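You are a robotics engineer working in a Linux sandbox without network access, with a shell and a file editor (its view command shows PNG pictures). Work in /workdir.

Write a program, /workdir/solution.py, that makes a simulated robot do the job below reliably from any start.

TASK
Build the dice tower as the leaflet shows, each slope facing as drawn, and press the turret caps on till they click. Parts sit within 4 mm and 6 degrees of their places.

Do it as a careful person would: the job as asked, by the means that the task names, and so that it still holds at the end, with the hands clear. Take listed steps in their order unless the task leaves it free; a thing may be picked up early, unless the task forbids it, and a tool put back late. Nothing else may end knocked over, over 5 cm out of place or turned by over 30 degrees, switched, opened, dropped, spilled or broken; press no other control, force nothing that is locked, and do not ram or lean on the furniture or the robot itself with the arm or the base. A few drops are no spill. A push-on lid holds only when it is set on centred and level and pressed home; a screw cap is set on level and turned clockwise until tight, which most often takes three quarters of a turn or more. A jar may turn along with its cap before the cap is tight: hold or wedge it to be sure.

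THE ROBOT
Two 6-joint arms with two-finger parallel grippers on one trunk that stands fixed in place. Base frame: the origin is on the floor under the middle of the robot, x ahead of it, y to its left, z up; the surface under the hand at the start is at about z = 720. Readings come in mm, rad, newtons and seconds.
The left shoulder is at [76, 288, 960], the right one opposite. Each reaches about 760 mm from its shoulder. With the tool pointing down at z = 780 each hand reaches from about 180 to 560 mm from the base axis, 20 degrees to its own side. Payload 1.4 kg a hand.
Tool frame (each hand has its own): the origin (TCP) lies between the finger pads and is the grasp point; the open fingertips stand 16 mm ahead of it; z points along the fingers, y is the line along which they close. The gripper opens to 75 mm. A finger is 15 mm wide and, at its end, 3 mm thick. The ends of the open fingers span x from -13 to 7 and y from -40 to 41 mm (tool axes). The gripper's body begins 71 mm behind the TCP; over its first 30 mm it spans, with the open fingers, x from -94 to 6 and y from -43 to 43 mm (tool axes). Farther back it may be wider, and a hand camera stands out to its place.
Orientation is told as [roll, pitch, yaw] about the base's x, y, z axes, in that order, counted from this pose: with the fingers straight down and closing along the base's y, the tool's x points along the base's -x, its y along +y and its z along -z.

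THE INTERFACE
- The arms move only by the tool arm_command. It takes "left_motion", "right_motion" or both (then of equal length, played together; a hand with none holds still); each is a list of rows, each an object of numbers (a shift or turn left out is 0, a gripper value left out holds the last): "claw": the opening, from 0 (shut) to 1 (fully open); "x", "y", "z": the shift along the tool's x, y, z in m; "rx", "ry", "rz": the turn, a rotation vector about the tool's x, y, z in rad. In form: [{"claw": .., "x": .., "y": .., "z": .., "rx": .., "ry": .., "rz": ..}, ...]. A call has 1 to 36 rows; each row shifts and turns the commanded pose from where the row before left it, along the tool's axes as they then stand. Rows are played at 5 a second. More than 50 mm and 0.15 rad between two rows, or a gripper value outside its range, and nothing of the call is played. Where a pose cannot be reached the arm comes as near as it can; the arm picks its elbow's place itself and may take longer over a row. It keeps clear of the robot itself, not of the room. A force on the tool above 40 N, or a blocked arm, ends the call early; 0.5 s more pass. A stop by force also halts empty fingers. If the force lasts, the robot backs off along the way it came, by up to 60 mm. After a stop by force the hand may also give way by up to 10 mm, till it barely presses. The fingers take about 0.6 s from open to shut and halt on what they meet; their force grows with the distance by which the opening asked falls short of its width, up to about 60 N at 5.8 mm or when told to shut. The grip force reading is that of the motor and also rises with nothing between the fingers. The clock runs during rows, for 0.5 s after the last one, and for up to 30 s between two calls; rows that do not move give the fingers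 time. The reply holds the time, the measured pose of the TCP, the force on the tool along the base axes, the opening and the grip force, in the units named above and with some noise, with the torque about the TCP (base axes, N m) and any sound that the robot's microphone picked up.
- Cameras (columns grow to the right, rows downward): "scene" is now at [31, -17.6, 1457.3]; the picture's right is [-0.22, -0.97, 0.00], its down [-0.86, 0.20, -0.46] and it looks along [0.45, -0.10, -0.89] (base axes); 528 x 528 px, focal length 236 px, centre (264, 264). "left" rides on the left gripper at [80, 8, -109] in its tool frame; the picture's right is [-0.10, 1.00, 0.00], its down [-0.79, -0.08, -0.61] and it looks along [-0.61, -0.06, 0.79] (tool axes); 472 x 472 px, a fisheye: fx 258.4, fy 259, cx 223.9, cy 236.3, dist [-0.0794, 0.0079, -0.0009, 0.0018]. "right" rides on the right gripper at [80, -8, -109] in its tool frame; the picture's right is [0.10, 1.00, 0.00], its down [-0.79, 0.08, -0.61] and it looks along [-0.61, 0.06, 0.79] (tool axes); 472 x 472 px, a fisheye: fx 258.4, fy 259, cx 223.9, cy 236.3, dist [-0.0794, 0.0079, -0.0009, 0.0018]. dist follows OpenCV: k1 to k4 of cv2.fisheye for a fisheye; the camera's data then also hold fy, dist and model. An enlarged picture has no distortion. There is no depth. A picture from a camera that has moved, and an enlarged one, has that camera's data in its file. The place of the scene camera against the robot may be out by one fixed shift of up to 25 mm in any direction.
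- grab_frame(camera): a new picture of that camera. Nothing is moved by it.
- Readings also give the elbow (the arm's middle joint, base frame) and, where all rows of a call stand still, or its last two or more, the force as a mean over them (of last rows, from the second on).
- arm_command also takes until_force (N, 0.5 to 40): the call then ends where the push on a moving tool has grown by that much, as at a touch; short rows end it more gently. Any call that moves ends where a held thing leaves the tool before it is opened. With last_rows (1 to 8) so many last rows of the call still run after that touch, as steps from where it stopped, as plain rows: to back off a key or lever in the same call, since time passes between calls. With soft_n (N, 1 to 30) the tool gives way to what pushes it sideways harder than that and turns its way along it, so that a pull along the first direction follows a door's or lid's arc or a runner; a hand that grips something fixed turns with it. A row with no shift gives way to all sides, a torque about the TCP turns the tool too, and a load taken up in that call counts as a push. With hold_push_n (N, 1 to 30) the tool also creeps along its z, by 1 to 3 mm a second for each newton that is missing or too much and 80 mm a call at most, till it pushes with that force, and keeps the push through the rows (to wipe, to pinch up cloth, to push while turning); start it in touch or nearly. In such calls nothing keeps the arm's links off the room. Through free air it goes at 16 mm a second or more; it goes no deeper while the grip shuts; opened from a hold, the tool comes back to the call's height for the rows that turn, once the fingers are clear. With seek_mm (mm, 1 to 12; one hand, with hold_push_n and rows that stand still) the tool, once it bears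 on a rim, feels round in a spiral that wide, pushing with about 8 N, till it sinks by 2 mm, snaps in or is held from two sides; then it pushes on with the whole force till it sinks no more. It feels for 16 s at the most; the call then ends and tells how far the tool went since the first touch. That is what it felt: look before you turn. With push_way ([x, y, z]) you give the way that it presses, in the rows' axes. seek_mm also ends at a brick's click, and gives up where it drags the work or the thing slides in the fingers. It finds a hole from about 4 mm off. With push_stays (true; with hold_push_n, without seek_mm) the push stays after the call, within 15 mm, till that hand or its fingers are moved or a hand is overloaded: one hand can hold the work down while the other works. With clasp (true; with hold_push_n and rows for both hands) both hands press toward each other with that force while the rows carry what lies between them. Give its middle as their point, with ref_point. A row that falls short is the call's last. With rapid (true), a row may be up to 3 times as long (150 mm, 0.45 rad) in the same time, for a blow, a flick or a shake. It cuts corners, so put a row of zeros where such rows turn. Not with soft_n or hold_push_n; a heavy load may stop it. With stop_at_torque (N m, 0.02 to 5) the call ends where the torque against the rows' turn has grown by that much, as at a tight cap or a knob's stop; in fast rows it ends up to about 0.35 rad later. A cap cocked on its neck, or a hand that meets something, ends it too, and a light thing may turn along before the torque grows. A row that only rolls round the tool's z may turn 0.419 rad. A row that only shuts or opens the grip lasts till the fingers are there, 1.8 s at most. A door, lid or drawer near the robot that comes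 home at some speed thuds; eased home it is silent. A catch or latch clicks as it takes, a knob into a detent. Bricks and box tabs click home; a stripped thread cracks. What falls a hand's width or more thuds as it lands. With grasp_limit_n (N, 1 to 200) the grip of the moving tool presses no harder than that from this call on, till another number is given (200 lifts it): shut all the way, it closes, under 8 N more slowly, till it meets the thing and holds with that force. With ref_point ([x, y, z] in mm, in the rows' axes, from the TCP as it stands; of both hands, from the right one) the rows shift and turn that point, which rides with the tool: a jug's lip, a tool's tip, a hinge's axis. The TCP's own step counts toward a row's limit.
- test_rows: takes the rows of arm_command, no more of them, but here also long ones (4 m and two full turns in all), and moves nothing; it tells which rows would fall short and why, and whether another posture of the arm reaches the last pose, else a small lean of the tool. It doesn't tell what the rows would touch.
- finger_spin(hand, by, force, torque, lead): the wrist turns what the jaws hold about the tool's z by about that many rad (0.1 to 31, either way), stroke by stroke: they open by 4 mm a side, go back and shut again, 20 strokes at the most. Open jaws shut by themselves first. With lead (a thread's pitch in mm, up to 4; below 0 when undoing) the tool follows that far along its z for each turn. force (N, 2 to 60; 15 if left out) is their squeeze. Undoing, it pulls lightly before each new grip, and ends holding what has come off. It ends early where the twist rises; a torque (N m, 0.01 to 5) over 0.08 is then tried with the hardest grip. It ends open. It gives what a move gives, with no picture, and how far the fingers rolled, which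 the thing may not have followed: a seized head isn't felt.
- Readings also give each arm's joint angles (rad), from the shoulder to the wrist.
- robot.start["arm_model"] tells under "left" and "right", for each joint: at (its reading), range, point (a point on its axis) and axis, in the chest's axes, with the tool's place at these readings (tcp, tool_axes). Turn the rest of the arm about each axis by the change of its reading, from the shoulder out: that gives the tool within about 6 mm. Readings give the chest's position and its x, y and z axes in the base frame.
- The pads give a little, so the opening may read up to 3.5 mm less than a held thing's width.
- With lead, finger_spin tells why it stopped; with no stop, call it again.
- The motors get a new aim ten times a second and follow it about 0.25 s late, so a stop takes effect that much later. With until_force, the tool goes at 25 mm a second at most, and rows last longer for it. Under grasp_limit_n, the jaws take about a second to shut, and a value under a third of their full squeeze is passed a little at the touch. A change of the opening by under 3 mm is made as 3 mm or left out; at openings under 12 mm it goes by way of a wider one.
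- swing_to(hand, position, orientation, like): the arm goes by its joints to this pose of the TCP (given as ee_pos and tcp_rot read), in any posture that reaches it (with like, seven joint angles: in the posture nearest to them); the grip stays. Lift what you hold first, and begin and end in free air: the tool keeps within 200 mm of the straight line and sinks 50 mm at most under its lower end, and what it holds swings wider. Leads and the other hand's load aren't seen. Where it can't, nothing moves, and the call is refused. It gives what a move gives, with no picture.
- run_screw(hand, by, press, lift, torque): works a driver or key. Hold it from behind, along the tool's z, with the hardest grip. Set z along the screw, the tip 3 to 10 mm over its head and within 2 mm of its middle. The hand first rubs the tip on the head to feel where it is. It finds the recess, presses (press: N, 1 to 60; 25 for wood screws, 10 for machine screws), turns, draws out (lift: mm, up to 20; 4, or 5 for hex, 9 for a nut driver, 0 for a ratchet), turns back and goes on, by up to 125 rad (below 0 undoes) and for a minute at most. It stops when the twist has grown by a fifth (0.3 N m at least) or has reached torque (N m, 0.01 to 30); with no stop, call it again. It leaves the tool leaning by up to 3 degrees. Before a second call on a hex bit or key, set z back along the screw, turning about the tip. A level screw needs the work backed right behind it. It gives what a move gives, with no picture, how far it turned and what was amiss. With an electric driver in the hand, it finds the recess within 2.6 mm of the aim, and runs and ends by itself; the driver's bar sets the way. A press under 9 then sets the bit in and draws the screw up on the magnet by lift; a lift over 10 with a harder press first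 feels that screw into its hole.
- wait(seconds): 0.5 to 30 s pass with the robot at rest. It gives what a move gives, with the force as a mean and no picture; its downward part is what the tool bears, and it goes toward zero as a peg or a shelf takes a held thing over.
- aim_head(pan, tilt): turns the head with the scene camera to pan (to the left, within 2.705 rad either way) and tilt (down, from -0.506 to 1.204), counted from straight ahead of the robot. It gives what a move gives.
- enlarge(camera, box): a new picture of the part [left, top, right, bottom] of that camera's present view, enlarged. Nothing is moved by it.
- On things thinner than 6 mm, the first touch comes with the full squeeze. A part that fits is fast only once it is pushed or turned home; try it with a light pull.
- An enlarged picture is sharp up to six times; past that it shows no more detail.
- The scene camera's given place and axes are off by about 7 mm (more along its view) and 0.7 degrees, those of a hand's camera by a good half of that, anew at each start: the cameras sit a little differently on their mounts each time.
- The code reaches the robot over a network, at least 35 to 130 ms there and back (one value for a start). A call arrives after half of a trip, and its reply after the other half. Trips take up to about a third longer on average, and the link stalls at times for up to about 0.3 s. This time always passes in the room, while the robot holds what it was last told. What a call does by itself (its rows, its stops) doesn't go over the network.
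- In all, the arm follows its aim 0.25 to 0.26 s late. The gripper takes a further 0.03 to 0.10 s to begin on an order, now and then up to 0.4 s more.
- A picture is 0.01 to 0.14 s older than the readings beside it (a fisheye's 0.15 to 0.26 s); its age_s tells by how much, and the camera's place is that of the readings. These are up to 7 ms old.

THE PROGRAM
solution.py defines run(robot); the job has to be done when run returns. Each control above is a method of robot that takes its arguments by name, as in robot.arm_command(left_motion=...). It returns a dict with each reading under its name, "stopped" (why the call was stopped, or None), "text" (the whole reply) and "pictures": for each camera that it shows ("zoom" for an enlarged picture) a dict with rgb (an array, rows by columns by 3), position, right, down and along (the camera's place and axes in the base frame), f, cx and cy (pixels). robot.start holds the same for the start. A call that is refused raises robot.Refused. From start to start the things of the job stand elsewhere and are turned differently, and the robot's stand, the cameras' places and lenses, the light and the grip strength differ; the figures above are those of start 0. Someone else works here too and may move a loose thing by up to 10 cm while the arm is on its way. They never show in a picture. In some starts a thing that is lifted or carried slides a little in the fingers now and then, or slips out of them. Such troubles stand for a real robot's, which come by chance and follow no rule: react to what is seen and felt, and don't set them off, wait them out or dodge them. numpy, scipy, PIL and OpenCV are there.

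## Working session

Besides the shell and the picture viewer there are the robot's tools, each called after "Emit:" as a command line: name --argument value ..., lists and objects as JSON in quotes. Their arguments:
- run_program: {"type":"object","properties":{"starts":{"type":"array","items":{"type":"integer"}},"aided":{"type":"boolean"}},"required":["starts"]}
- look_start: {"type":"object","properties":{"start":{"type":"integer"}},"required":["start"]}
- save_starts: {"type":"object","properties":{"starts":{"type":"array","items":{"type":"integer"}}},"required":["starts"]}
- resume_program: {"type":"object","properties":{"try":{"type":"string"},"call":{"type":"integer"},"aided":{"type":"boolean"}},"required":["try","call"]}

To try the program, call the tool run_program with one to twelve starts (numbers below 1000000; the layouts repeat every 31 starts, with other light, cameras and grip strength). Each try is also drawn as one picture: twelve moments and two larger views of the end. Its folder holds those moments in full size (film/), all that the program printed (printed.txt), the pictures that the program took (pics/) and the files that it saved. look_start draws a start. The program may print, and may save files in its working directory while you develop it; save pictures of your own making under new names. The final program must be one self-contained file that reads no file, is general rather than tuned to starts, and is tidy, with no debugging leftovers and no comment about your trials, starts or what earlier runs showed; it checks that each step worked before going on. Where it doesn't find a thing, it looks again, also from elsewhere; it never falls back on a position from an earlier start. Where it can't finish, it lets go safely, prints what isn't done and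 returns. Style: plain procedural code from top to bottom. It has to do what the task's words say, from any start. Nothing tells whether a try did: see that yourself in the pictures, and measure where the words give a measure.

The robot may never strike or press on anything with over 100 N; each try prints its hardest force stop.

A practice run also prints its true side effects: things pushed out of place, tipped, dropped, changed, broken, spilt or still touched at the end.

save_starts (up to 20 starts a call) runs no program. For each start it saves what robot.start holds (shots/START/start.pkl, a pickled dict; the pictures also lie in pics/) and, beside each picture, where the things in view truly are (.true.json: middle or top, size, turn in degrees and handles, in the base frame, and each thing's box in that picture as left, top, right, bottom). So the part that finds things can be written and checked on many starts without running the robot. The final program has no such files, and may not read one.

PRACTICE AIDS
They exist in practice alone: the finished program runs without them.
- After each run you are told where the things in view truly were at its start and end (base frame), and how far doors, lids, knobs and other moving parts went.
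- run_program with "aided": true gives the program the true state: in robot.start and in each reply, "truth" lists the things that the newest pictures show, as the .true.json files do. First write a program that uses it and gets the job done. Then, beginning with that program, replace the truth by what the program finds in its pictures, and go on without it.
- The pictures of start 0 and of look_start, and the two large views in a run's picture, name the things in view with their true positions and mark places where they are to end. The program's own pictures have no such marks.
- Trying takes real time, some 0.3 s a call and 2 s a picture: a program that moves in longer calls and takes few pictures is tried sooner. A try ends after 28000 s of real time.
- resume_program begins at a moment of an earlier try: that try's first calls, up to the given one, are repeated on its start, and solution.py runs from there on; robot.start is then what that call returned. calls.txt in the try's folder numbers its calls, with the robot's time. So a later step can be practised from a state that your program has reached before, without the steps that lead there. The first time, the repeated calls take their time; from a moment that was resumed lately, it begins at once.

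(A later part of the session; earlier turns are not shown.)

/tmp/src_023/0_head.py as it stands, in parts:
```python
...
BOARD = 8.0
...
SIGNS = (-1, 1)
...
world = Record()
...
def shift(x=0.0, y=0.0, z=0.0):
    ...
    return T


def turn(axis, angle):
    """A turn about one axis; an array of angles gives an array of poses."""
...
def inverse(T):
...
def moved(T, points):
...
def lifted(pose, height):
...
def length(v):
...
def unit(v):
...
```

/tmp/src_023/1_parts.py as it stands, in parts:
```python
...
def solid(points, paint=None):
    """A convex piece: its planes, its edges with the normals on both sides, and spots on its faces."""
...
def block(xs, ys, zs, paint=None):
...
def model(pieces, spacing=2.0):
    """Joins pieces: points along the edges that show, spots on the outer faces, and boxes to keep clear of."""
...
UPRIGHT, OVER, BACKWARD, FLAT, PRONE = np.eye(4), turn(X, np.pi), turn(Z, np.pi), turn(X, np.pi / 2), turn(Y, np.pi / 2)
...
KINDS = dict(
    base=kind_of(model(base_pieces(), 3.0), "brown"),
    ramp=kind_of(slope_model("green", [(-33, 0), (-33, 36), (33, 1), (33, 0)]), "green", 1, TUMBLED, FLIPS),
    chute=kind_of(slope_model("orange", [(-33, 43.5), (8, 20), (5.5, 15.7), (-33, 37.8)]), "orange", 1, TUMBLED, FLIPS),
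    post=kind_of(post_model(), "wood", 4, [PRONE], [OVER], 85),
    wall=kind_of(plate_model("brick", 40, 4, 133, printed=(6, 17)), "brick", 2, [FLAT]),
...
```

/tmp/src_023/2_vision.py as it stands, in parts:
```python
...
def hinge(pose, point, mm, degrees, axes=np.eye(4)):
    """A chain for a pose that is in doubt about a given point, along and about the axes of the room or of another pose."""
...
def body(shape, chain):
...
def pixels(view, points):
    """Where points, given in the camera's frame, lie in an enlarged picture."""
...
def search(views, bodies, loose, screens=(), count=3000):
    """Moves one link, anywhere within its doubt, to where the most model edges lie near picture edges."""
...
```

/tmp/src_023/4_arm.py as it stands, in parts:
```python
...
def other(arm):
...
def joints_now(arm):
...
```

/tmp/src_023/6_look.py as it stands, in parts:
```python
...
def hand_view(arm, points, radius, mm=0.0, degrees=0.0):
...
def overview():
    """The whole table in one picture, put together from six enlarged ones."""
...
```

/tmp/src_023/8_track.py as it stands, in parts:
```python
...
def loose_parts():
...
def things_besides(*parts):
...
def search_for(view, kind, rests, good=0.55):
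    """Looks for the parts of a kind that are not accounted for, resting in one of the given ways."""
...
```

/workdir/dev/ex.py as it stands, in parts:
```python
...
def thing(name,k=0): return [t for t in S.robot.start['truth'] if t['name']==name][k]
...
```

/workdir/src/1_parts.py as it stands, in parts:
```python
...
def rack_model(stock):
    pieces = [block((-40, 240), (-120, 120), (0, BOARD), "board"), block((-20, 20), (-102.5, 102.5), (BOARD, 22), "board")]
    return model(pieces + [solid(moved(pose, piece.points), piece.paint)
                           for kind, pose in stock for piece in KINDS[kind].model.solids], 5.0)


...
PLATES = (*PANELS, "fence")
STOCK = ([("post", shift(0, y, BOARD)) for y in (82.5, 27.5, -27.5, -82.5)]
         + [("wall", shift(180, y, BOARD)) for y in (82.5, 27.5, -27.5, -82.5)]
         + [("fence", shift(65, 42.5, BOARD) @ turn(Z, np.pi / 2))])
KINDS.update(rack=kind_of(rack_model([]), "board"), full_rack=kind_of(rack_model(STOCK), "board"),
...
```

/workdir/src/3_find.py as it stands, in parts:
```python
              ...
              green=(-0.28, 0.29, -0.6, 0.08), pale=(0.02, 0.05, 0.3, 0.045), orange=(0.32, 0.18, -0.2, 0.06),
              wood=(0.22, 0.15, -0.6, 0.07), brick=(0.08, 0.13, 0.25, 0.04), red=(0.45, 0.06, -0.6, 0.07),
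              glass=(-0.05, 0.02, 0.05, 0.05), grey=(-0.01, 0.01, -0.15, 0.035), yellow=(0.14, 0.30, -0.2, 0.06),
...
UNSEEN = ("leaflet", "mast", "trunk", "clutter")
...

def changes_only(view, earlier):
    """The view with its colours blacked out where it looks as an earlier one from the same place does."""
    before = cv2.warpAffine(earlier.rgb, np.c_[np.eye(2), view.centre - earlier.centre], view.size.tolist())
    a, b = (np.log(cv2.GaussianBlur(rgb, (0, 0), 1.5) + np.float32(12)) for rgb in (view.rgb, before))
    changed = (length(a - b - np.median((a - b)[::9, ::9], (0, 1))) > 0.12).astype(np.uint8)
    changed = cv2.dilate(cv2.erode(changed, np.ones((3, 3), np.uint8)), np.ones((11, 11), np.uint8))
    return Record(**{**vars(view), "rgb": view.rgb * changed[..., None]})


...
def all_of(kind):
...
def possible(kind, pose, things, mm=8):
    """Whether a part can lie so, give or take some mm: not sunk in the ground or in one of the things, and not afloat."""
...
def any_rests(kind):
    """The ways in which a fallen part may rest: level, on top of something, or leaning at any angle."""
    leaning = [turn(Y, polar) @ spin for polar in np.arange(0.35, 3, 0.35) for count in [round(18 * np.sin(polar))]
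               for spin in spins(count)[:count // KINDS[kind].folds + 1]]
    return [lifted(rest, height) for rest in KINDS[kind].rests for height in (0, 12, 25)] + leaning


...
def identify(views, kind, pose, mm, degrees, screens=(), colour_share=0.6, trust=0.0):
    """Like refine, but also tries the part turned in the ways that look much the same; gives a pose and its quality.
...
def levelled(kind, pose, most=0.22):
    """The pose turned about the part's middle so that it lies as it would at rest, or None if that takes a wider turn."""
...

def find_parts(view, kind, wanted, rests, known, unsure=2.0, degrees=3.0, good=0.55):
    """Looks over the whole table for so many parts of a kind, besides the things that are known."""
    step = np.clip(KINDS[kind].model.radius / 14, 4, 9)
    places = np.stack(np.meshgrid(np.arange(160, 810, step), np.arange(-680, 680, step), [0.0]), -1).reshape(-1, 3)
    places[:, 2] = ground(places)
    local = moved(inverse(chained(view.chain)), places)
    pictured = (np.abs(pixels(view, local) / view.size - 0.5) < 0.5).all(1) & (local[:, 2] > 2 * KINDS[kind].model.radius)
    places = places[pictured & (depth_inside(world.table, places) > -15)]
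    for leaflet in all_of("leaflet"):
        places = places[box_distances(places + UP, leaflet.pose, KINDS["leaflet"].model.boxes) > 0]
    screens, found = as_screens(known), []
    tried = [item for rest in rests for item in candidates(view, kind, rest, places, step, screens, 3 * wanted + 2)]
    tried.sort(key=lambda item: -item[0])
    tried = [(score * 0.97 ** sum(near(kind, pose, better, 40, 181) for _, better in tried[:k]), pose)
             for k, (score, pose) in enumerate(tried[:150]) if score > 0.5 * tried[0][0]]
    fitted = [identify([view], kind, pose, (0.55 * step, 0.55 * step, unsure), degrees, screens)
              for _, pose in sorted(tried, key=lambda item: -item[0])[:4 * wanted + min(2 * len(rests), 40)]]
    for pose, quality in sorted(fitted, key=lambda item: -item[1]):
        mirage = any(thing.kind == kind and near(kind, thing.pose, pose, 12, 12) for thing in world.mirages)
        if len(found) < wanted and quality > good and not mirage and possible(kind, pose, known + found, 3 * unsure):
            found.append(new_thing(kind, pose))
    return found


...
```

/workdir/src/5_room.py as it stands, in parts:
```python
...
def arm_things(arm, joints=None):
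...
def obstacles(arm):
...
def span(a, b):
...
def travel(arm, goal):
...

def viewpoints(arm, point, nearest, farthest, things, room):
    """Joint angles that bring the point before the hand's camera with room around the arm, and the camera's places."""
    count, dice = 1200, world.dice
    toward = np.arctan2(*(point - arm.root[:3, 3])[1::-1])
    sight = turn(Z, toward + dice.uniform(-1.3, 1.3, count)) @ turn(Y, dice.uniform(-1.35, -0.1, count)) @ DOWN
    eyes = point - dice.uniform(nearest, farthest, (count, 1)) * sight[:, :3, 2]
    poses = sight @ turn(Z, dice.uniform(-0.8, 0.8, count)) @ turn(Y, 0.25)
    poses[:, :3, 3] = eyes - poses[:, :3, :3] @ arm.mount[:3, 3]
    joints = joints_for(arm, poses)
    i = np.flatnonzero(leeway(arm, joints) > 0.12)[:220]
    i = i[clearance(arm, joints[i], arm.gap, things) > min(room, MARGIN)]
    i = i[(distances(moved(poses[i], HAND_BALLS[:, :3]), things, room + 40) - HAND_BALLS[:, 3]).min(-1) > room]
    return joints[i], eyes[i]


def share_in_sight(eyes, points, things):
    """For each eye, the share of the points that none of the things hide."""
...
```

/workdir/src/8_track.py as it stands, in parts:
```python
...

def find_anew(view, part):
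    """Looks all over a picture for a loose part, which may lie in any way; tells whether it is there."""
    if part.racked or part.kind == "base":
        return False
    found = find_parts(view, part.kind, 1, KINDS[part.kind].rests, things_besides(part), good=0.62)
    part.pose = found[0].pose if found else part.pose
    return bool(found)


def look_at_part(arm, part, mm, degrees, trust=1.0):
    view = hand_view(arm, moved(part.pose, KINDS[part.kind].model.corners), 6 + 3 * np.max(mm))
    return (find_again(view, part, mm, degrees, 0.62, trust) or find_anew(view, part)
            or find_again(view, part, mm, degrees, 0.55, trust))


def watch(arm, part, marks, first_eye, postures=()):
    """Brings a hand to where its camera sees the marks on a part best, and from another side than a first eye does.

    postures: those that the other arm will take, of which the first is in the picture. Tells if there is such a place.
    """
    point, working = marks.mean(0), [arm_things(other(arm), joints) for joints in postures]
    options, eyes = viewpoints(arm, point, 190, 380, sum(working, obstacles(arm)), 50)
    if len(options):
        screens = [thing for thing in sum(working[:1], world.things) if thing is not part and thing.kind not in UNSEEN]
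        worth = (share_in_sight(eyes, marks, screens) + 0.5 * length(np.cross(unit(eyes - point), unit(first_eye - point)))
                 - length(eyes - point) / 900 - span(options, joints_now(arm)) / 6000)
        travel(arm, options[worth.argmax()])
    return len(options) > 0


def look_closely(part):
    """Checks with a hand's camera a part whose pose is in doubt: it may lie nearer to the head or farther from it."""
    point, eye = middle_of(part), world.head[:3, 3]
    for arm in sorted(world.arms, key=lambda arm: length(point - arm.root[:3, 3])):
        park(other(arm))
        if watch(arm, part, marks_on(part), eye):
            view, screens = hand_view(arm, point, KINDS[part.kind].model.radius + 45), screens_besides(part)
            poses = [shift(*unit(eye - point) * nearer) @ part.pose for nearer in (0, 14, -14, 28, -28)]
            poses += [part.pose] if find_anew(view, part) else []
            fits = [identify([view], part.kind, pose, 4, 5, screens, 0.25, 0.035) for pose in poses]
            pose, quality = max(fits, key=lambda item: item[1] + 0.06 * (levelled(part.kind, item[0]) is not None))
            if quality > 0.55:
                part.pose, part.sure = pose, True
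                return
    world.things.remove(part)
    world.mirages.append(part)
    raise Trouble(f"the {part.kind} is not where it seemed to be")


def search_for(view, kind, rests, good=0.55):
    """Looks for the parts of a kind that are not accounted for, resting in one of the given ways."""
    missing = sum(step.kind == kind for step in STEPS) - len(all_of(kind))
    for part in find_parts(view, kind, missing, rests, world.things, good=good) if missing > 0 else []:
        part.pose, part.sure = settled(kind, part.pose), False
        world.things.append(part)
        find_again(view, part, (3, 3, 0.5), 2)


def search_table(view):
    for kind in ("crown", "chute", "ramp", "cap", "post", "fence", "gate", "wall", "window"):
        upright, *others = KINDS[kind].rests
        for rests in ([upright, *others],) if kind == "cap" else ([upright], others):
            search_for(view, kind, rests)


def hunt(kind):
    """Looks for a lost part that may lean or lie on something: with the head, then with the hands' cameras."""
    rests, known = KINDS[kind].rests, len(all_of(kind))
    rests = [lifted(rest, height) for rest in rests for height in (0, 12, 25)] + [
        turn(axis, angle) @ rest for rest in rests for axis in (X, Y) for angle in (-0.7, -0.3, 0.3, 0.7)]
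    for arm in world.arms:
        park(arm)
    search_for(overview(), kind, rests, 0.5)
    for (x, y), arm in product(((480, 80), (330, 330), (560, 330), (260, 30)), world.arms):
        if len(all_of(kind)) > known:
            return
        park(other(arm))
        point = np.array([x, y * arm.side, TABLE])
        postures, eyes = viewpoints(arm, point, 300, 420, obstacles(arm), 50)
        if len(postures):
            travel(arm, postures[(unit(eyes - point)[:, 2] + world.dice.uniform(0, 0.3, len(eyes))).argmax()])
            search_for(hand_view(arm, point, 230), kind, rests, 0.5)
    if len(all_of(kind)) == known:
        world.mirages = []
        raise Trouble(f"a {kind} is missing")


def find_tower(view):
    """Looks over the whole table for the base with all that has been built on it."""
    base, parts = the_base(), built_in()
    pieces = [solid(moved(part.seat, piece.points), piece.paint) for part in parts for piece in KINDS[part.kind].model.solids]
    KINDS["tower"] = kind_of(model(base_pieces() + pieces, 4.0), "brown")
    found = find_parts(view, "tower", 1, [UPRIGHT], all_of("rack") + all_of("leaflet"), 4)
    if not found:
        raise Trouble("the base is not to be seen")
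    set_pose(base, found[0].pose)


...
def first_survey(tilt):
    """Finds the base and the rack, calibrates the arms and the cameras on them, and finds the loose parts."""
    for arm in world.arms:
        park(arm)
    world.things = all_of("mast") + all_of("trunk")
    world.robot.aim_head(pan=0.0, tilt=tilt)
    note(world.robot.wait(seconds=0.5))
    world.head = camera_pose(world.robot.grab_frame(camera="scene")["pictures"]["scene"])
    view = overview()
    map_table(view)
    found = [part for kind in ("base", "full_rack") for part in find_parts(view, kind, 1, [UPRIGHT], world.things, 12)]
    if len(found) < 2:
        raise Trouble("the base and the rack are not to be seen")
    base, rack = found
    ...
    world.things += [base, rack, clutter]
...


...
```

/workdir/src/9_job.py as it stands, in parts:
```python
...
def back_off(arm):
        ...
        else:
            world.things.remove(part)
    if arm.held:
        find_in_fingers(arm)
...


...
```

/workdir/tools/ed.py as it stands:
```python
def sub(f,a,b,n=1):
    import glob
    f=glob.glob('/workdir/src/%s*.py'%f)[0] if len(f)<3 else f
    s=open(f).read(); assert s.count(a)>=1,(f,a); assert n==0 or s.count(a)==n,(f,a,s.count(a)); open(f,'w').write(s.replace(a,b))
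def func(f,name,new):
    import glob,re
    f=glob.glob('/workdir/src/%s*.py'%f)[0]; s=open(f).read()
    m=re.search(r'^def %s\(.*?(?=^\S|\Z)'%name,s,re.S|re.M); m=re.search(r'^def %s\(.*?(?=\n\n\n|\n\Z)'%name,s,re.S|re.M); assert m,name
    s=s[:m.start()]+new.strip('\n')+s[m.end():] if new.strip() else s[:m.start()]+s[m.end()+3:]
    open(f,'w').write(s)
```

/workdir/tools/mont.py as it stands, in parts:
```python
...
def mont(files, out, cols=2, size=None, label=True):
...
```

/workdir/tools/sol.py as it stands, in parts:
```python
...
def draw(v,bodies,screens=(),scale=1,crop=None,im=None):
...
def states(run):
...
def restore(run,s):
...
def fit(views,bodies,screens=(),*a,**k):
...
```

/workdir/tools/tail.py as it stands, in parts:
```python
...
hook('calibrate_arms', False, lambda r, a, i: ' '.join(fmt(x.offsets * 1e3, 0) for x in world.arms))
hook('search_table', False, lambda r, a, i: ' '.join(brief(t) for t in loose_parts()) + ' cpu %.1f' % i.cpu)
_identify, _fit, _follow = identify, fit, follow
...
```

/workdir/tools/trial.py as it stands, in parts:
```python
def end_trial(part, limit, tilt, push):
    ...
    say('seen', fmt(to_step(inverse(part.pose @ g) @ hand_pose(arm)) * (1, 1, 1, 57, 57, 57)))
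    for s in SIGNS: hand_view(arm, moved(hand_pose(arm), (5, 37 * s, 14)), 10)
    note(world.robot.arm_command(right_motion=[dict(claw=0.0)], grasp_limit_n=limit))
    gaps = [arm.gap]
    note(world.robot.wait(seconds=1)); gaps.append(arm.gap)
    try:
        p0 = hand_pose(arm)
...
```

View /workdir/v/a.png

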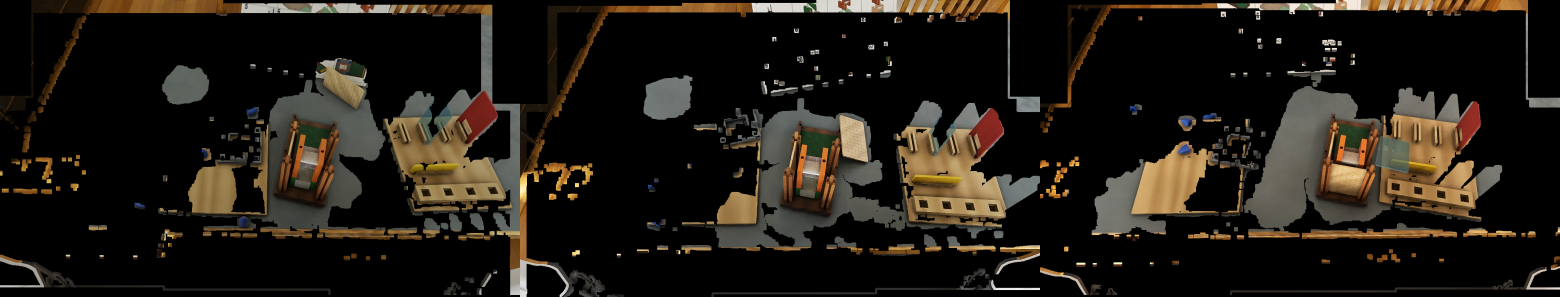

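```bash
cd /workdir; cat > /tmp/c.py <<'EOF'
import sys; sys.path.insert(0,'/workdir/tools')
from sol import *
def col(v,p):
    u=pixels(v,moved(inverse(world.head),np.array(p,float))).astype(int); r,g,b=(v.rgb[u[1]-6:u[1]+6,u[0]-6:u[0]+6].mean((0,1))+5)/94; t=r+g+b; return np.array([(r-g)/t,(g-b)/t,np.log(t/3)]).round(3).tolist()
for r,n,kind,true in (('023_start2',495,'wall',(674,-246,760)),('023_start69',527,'wall',(499,-192,739)),('023_start73',519,'window',(451,-235,756))):
  s=[s for s in states(r) if s[2]=='survey' and s[0]>=n][0]; restore(r,s)
  calls=[int(l.split()[0]) for l in open(f'/workdir/runs/{r}/calls.txt') if 'enlarge' in l]; world.robot.n=min(c for c in calls if c>s[0])-1
  v=overview(); print(kind,col(v,true),'rack',col(v,moved(all_of('rack')[0].pose,(100,-60,8))),'table',col(v,(640,-50,720)))
EOF
python3 /tmp/c.py
```

```text
wall [0.06, 0.123, 0.267] rack [0.066, 0.119, 0.329] table [-0.02, 0.02, -0.052]
wall [0.045, 0.073, 0.628] rack [0.068, 0.11, 0.49] table [-0.019, 0.009, 0.121]
window [-0.018, 0.064, 0.104] rack [0.107, 0.132, 0.414] table [-0.002, 0.02, 0.132]
```

```bash
cd /workdir; cat > /tmp/c.py <<'EOF'
import sys; sys.path.insert(0,'/workdir/tools')
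from sol import *
r='023_start66'; ims=[]; V=[]
for st in (10,16):
  for s in [s for s in states(r) if s[2] in('look_at_part','find_in_fingers') and s[3]==st][:3:2]:
    a=restore(r,s); V.append(hand_view(a[0],np.zeros(3),10))
rack=all_of('rack')[0]
def slots(L,i,o,h): return model([block((180-L,180+L),(y+s*i,y+s*o),(8,h),'board') for y in (82.5,27.5,-27.5) for s in SIGNS])
best=[]
for L,o,h in product((18,20,22,24,26),(6,7,8,9),(20,24,28,32,36,40)):
    b=body(slots(L,2.7,o,h),hinge(rack.pose,moved(rack.pose,(180,27,20)),(3,3,1),0.5)); search(V[:1],[b],b.chain[0],count=600); fit(V[:1],[b]); best.append((b.agree,L,o,h,b))
best.sort(key=lambda x:-x[0]); print([(round(x[0],2),)+x[1:4] for x in best[:4]])
mont([draw(V[0],[best[0][4]],(),1.5),V[3].rgb[:,:,::-1]],'/workdir/v/a.png',2,600)
EOF
python3 /tmp/c.py
```

```text
[(np.float64(0.77), 24, 9, 20), (np.float64(0.76), 22, 9, 20), (np.float64(0.75), 18, 9, 20), (np.float64(0.75), 26, 9, 20)]
```

View /workdir/v/a.png

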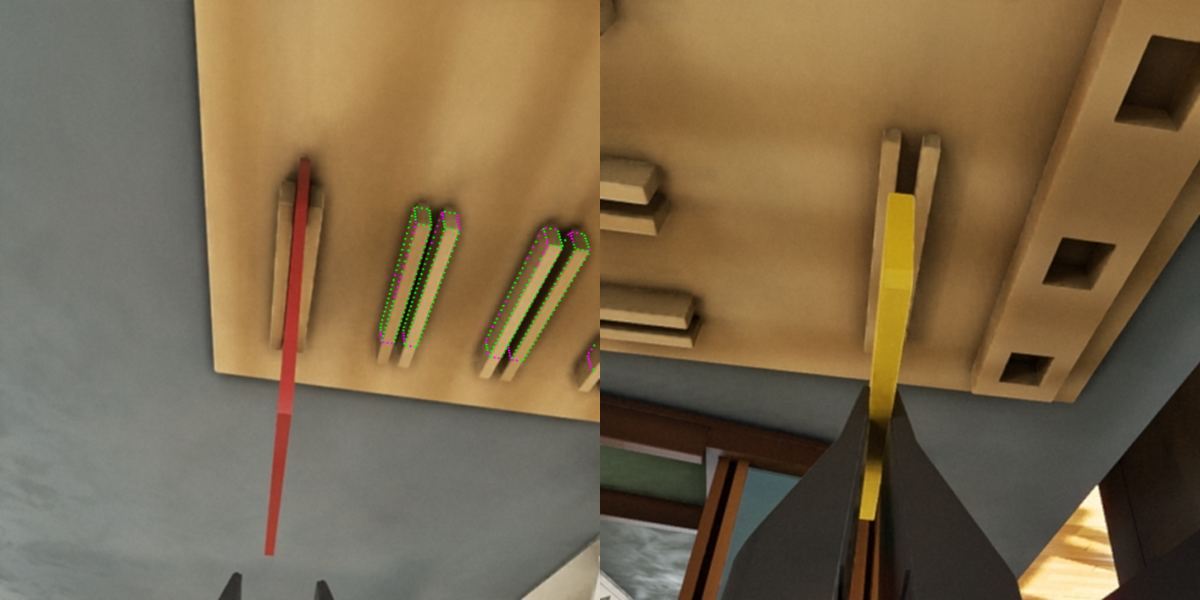

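```bash
cd /workdir; python3 - <<'EOF'
import sys; sys.path.insert(0,'tools')
from ed import *
func('3','changes_only','')
sub('3','brick=(0.08, 0.13, 0.25, 0.04)','brick=(0.07, 0.11, 0.35, 0.045)')
sub('3','''    leaning = [turn(Y, polar) @ spin for polar in np.arange(0.35, 3, 0.35) for count in [round(18 * np.sin(polar))]
''','''    polars = np.arange(0.35, 3 if kind in ("crown", "cap") else 1.8, 0.35)
    leaning = [turn(Y, polar) @ spin for polar, count in zip(polars, np.round(18 * np.sin(polars)).astype(int))
''')
sub('3','''    for pose, quality in sorted(fitted, key=lambda item: -item[1]):''','''    for pose, quality in sorted(fitted, key=lambda item: -item[1] - 0.05 * (levelled(kind, item[0], 0.08) is not None)):''')
sub('1','''    return model(pieces + [solid(moved(pose, piece.points), piece.paint)
                           for kind, pose in stock''','''    for s in SIGNS:
        pieces += [block((150, 210), (y + s * 2.7, y + s * 8.7), (BOARD, 20), "board") for y in SLOTS]
        pieces += [block((65 + s * 3.7, 65 + s * 9.7), (5, 80), (BOARD, 17), "board")]
    return model(pieces + [solid(moved(pose, piece.points), piece.paint)
                           for kind, pose in stock''')
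sub('1','''STOCK = ([("post", shift(0, y, BOARD)) for y in (82.5, 27.5, -27.5, -82.5)]
         + [("wall", shift(180, y, BOARD)) for y in (82.5, 27.5, -27.5, -82.5)]
''','''SLOTS = (82.5, 27.5, -27.5, -82.5)
STOCK = ([("post", shift(0, y, BOARD)) for y in SLOTS] + [("wall", shift(180, y, BOARD)) for y in SLOTS]
''')
func('8','find_anew','''
def find_anew(view, part, leaning=False):
    """Looks all over a picture for a loose part; tells whether it is there."""
    if part.racked or part.kind == "base":
        return False
    found = find_parts(view, part.kind, 1, things_besides(part), 0.62, leaning)
    part.pose = found[0].pose if found else part.pose
    return bool(found)
''')
sub('3','''def find_parts(view, kind, wanted, rests, known, unsure=2.0, degrees=3.0, good=0.55):
    """Looks over the whole table for so many parts of a kind, besides the things that are known."""
''','''def find_parts(view, kind, wanted, rests, known, good=0.55, unsure=2.0):
    """Looks over the whole table for so many parts of a kind, besides the things that are known."""
    unsure, degrees = (unsure, 3) if len(rests) <= len(KINDS[kind].rests) else (2 * unsure, 6)
''')
func('8','find_anew','''
def find_anew(view, part, rests):
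    """Looks all over a picture for a loose part that rests in one of these ways; tells whether it is there."""
    if part.racked or part.kind == "base":
        return False
    found = find_parts(view, part.kind, 1, rests, things_besides(part), 0.62)
    part.pose = found[0].pose if found else part.pose
    return bool(found)
''')
sub('8','0.62, trust) or find_anew(view, part)','0.62, trust) or find_anew(view, part, KINDS[part.kind].rests)')
sub('8','''            poses += [part.pose] if find_anew(view, part) else []
            fits = [identify([view], part.kind, pose, 4, 5, screens, 0.25, 0.035) for pose in poses]
            pose, quality = max(fits, key=lambda item: item[1] + 0.06 * (levelled(part.kind, item[0]) is not None))
''','''            fits = [identify([view], part.kind, pose, 4, 5, screens, 0.3, 0.035) for pose in poses]
            for rests, enough in ((KINDS[part.kind].rests, 0.9), (any_rests(part.kind), 0.72)):
                if max(quality for _, quality in fits) < enough and find_anew(view, part, rests):
                    fits.append(identify([view], part.kind, part.pose, 2, 2, screens, 0.3, 0.035))
            fits = [(pose, quality * possible(part.kind, pose, things_besides(part))) for pose, quality in fits]
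            pose, quality = max(fits, key=lambda item: item[1] + 0.06 * (levelled(part.kind, item[0]) is not None))
''')
sub('8','def search_for(view, kind, rests, good=0.55):','def search_for(view, kind, rests, good):')
sub('8','world.things, good=good) if missing','world.things, good) if missing')
func('8','search_table','''
def search_table(view, good):
    """Looks for all parts that are not accounted for: first as resting level, then as lying anyhow."""
    kinds = ("crown", "chute", "ramp", "cap", "post", "fence", "gate", "wall", "window")
    for kind in kinds:
        upright, *others = KINDS[kind].rests
        for rests in ([upright, *others],) if kind == "cap" else ([upright], others):
            search_for(view, kind, rests, good)
    for kind in kinds:
        search_for(view, kind, any_rests(kind), 0.68)
''')
sub('8','''    rests, known = KINDS[kind].rests, len(all_of(kind))
    rests = [lifted(rest, height) for rest in rests for height in (0, 12, 25)] + [
        turn(axis, angle) @ rest for rest in rests for axis in (X, Y) for angle in (-0.7, -0.3, 0.3, 0.7)]
''','''    rests, known = any_rests(kind), len(all_of(kind))
''')
sub('8','all_of("rack") + all_of("leaflet"), 4)','all_of("rack") + all_of("leaflet"), unsure=4)')
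sub('8','[UPRIGHT], world.things, 12)]','[UPRIGHT], world.things, unsure=12)]')
sub('8','''            world.things.remove(part)
    search_table(view)''','''            world.things.remove(part)
    search_table(view, 0.72)''')
sub('8','''    search_table(view)
    for part in loose_parts():
        part.sure = True''','''    search_table(view, 0.55)
    for part in loose_parts():
        part.sure = levelled(part.kind, part.pose) is not None''')
func('8','watch','''
def watch(arm, part, marks, first_eye, postures=()):
    """Brings a hand to where its camera sees the marks on a part best, and from another side than a first eye does.

    postures: those that the other arm will take, of which the first is in the picture. Tells if there is such a place.
    """
    point, working, found = marks.mean(0), [arm_things(other(arm), joints) for joints in postures], []
    screens = [thing for thing in sum(working[:1], world.things) if thing is not part and thing.kind not in UNSEEN]
    for farthest, room in ((380, 50), (420, 42), (520, 32)):
        options, eyes = viewpoints(arm, point, 190, farthest, sum(working, obstacles(arm)), room)
        shares = share_in_sight(eyes, marks, screens)
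        worth = (shares + 0.5 * length(np.cross(unit(eyes - point), unit(first_eye - point)))
                 - length(eyes - point) / 900 - span(options, joints_now(arm)) / 6000 + room / 200)
        found += zip(worth, options)
        if len(options) and shares[worth.argmax()] > 0.6:
            break
    if found:
        travel(arm, max(found, key=lambda item: item[0])[1])
    return bool(found)
''')
sub('5','def viewpoints(arm, point, nearest, farthest, things, room):','def viewpoints(arm, point, nearest, farthest, things, room, around=1.3):')
sub('5','dice.uniform(-1.3, 1.3, count)','dice.uniform(-around, around, count)')
sub('8','sum(working, obstacles(arm)), room)','sum(working, obstacles(arm)), room, 2.1)')
EOF
python3 tools/names.py; n=$(grep -m1 RAISE runs/023_start68/trace.txt | awk '{print $1}'); grep "RAISE" runs/023_start68/trace.txt | cut -c1-100; n=$(grep -m1 "do_step  5" runs/023_start68/trace.txt | awk '{print $1}'); tools/s 023_start68 $n $((n+75)) 125 | head -32
```

```text
unused ['cap_hold', 'os', 'state']
longest line 279
 641  990.6   RAISE build_in Trouble('the post does not go into its place') 
 295 514.9 = work 92/1021 d [-0.8 1.3 -0.6][0.2 0.3 0.1] in base [-45.3 45.0 8.3 0.0 0.0 90.0]
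 295 514.9 = note_if_seated True 93/1021
 295 514.9 do_step 5
 295 514.9 = plan_hop right grasp[0 0 130 18] T[305 -416 866 10] place[375 -58 729 -12] T[374 -60 867 9] q[-0.42 0.10 2.17 0.
 295 514.9 take right post@[306 -416 728 -4 0] grasp[0 0 130 18] T[305 -416 866 10] 
 298 523.5 = look_at_part True q 0.81 [-5.7 -4.0 1.0][-0.7 0.8 -0.6] tilt 1.1
 300 526.8 = line_up 1.58 in 2
 302 529.9 = look_at_part True q 0.84 [0.6 0.2 -0.8][0.1 0.0 0.2] tilt 1.1
 303 531.6 = line_up 0.63 in 1
 306 536.3 = find_in_fingers True q 0.84 grip [21.2 -0.9 135.4 0.2 -170.4 -0.5]
 306 536.3 build_in right place[375 -58 729 -12] T[374 -60 867 9] 
 308 540.7 = find_in_fingers True q 0.84 grip [19.8 -0.4 135.1 -1.0 -171.1 -0.1]
 308 540.7 post_watch right step5 
 310 550.0 hover_at right step5 15 0.35 
 313 550.0 = work 97/272 d [-0.3 0.1 1.3][-0.1 -0.7 0.2] in base [71.9 -62.2 101.2 1.0 -2.0 0.8]
 316 557.5 = line_up 1.35 in 2
 319 557.5 = work 89/367 d [-0.7 -0.1 1.6][0.1 1.0 -0.2] in base [46.6 -45.4 28.1 0.3 0.6 -0.8]
 327 570.7 = line_up 0.52 in 8
 330 570.7 = work 98/332 d [-0.1 0.1 1.3][0.0 -0.0 0.2] in base [46.6 -42.7 29.2 -0.2 -0.3 1.2]
 342 590.1 = line_up 0.80 in 12
 345 590.1 = work 95/384 d [-0.9 0.4 1.6][0.1 -0.0 0.5] in base [45.1 -41.7 29.4 0.1 0.2 0.6]
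 351 600.4 = line_up 3.02 in 6
 354 600.4 = work 89/563 d [-0.1 -0.0 1.2][0.2 0.7 -1.4] in base [45.0 -41.2 30.6 -0.1 1.0 -4.7]
 366 619.9 = line_up 2.53 in 12
 369 619.9 = work 84/451 d [-0.0 0.1 -0.4][0.0 -0.1 -0.1] in base [45.9 -41.4 30.3 -0.1 0.8 -3.1]
```

```bash
cd /workdir && wc -l src/*.py && ls tools && ls runs 2>/dev/null | tail -40; ls
```

```text
   100 src/0_head.py
   226 src/1_parts.py
   212 src/2_vision.py
   296 src/3_find.py
   237 src/4_arm.py
   151 src/5_room.py
   122 src/6_look.py
   235 src/7_plan.py
   222 src/8_track.py
   525 src/9_job.py
  2326 total
body.py
build.py
cal.py
caps.py
dry.py
dry2.py
dry3.py
ed.py
fence.py
flat.py
forces.py
ins.py
lg.py
m1.py
m2.py
m3.py
m4.py
m5.py
m6.py
meas.py
mont.py
names.py
rp.py
rp2.py
s
seats.py
show
sol.py
tail.py
top.py
topv.py
trial.py
tru.py
why.py
021_start10
021_start11
021_start12
021_start15
021_start17
021_start18
021_start2
021_start3
021_start4
021_start5
021_start8
022_start10
022_start12
022_start17
022_start2
022_start32
022_start37
022_start38
022_start40
022_start44
022_start45
022_start47
022_start50
023_start2
023_start47
023_start50
023_start63
023_start65
023_start66
023_start67
023_start68
023_start69
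023_start70
023_start71
023_start73
024_start4
025_start33
026_start67
027_start67
028_start67
dev
pics
runs
shots
solution.py
src
start0
tools
v
```

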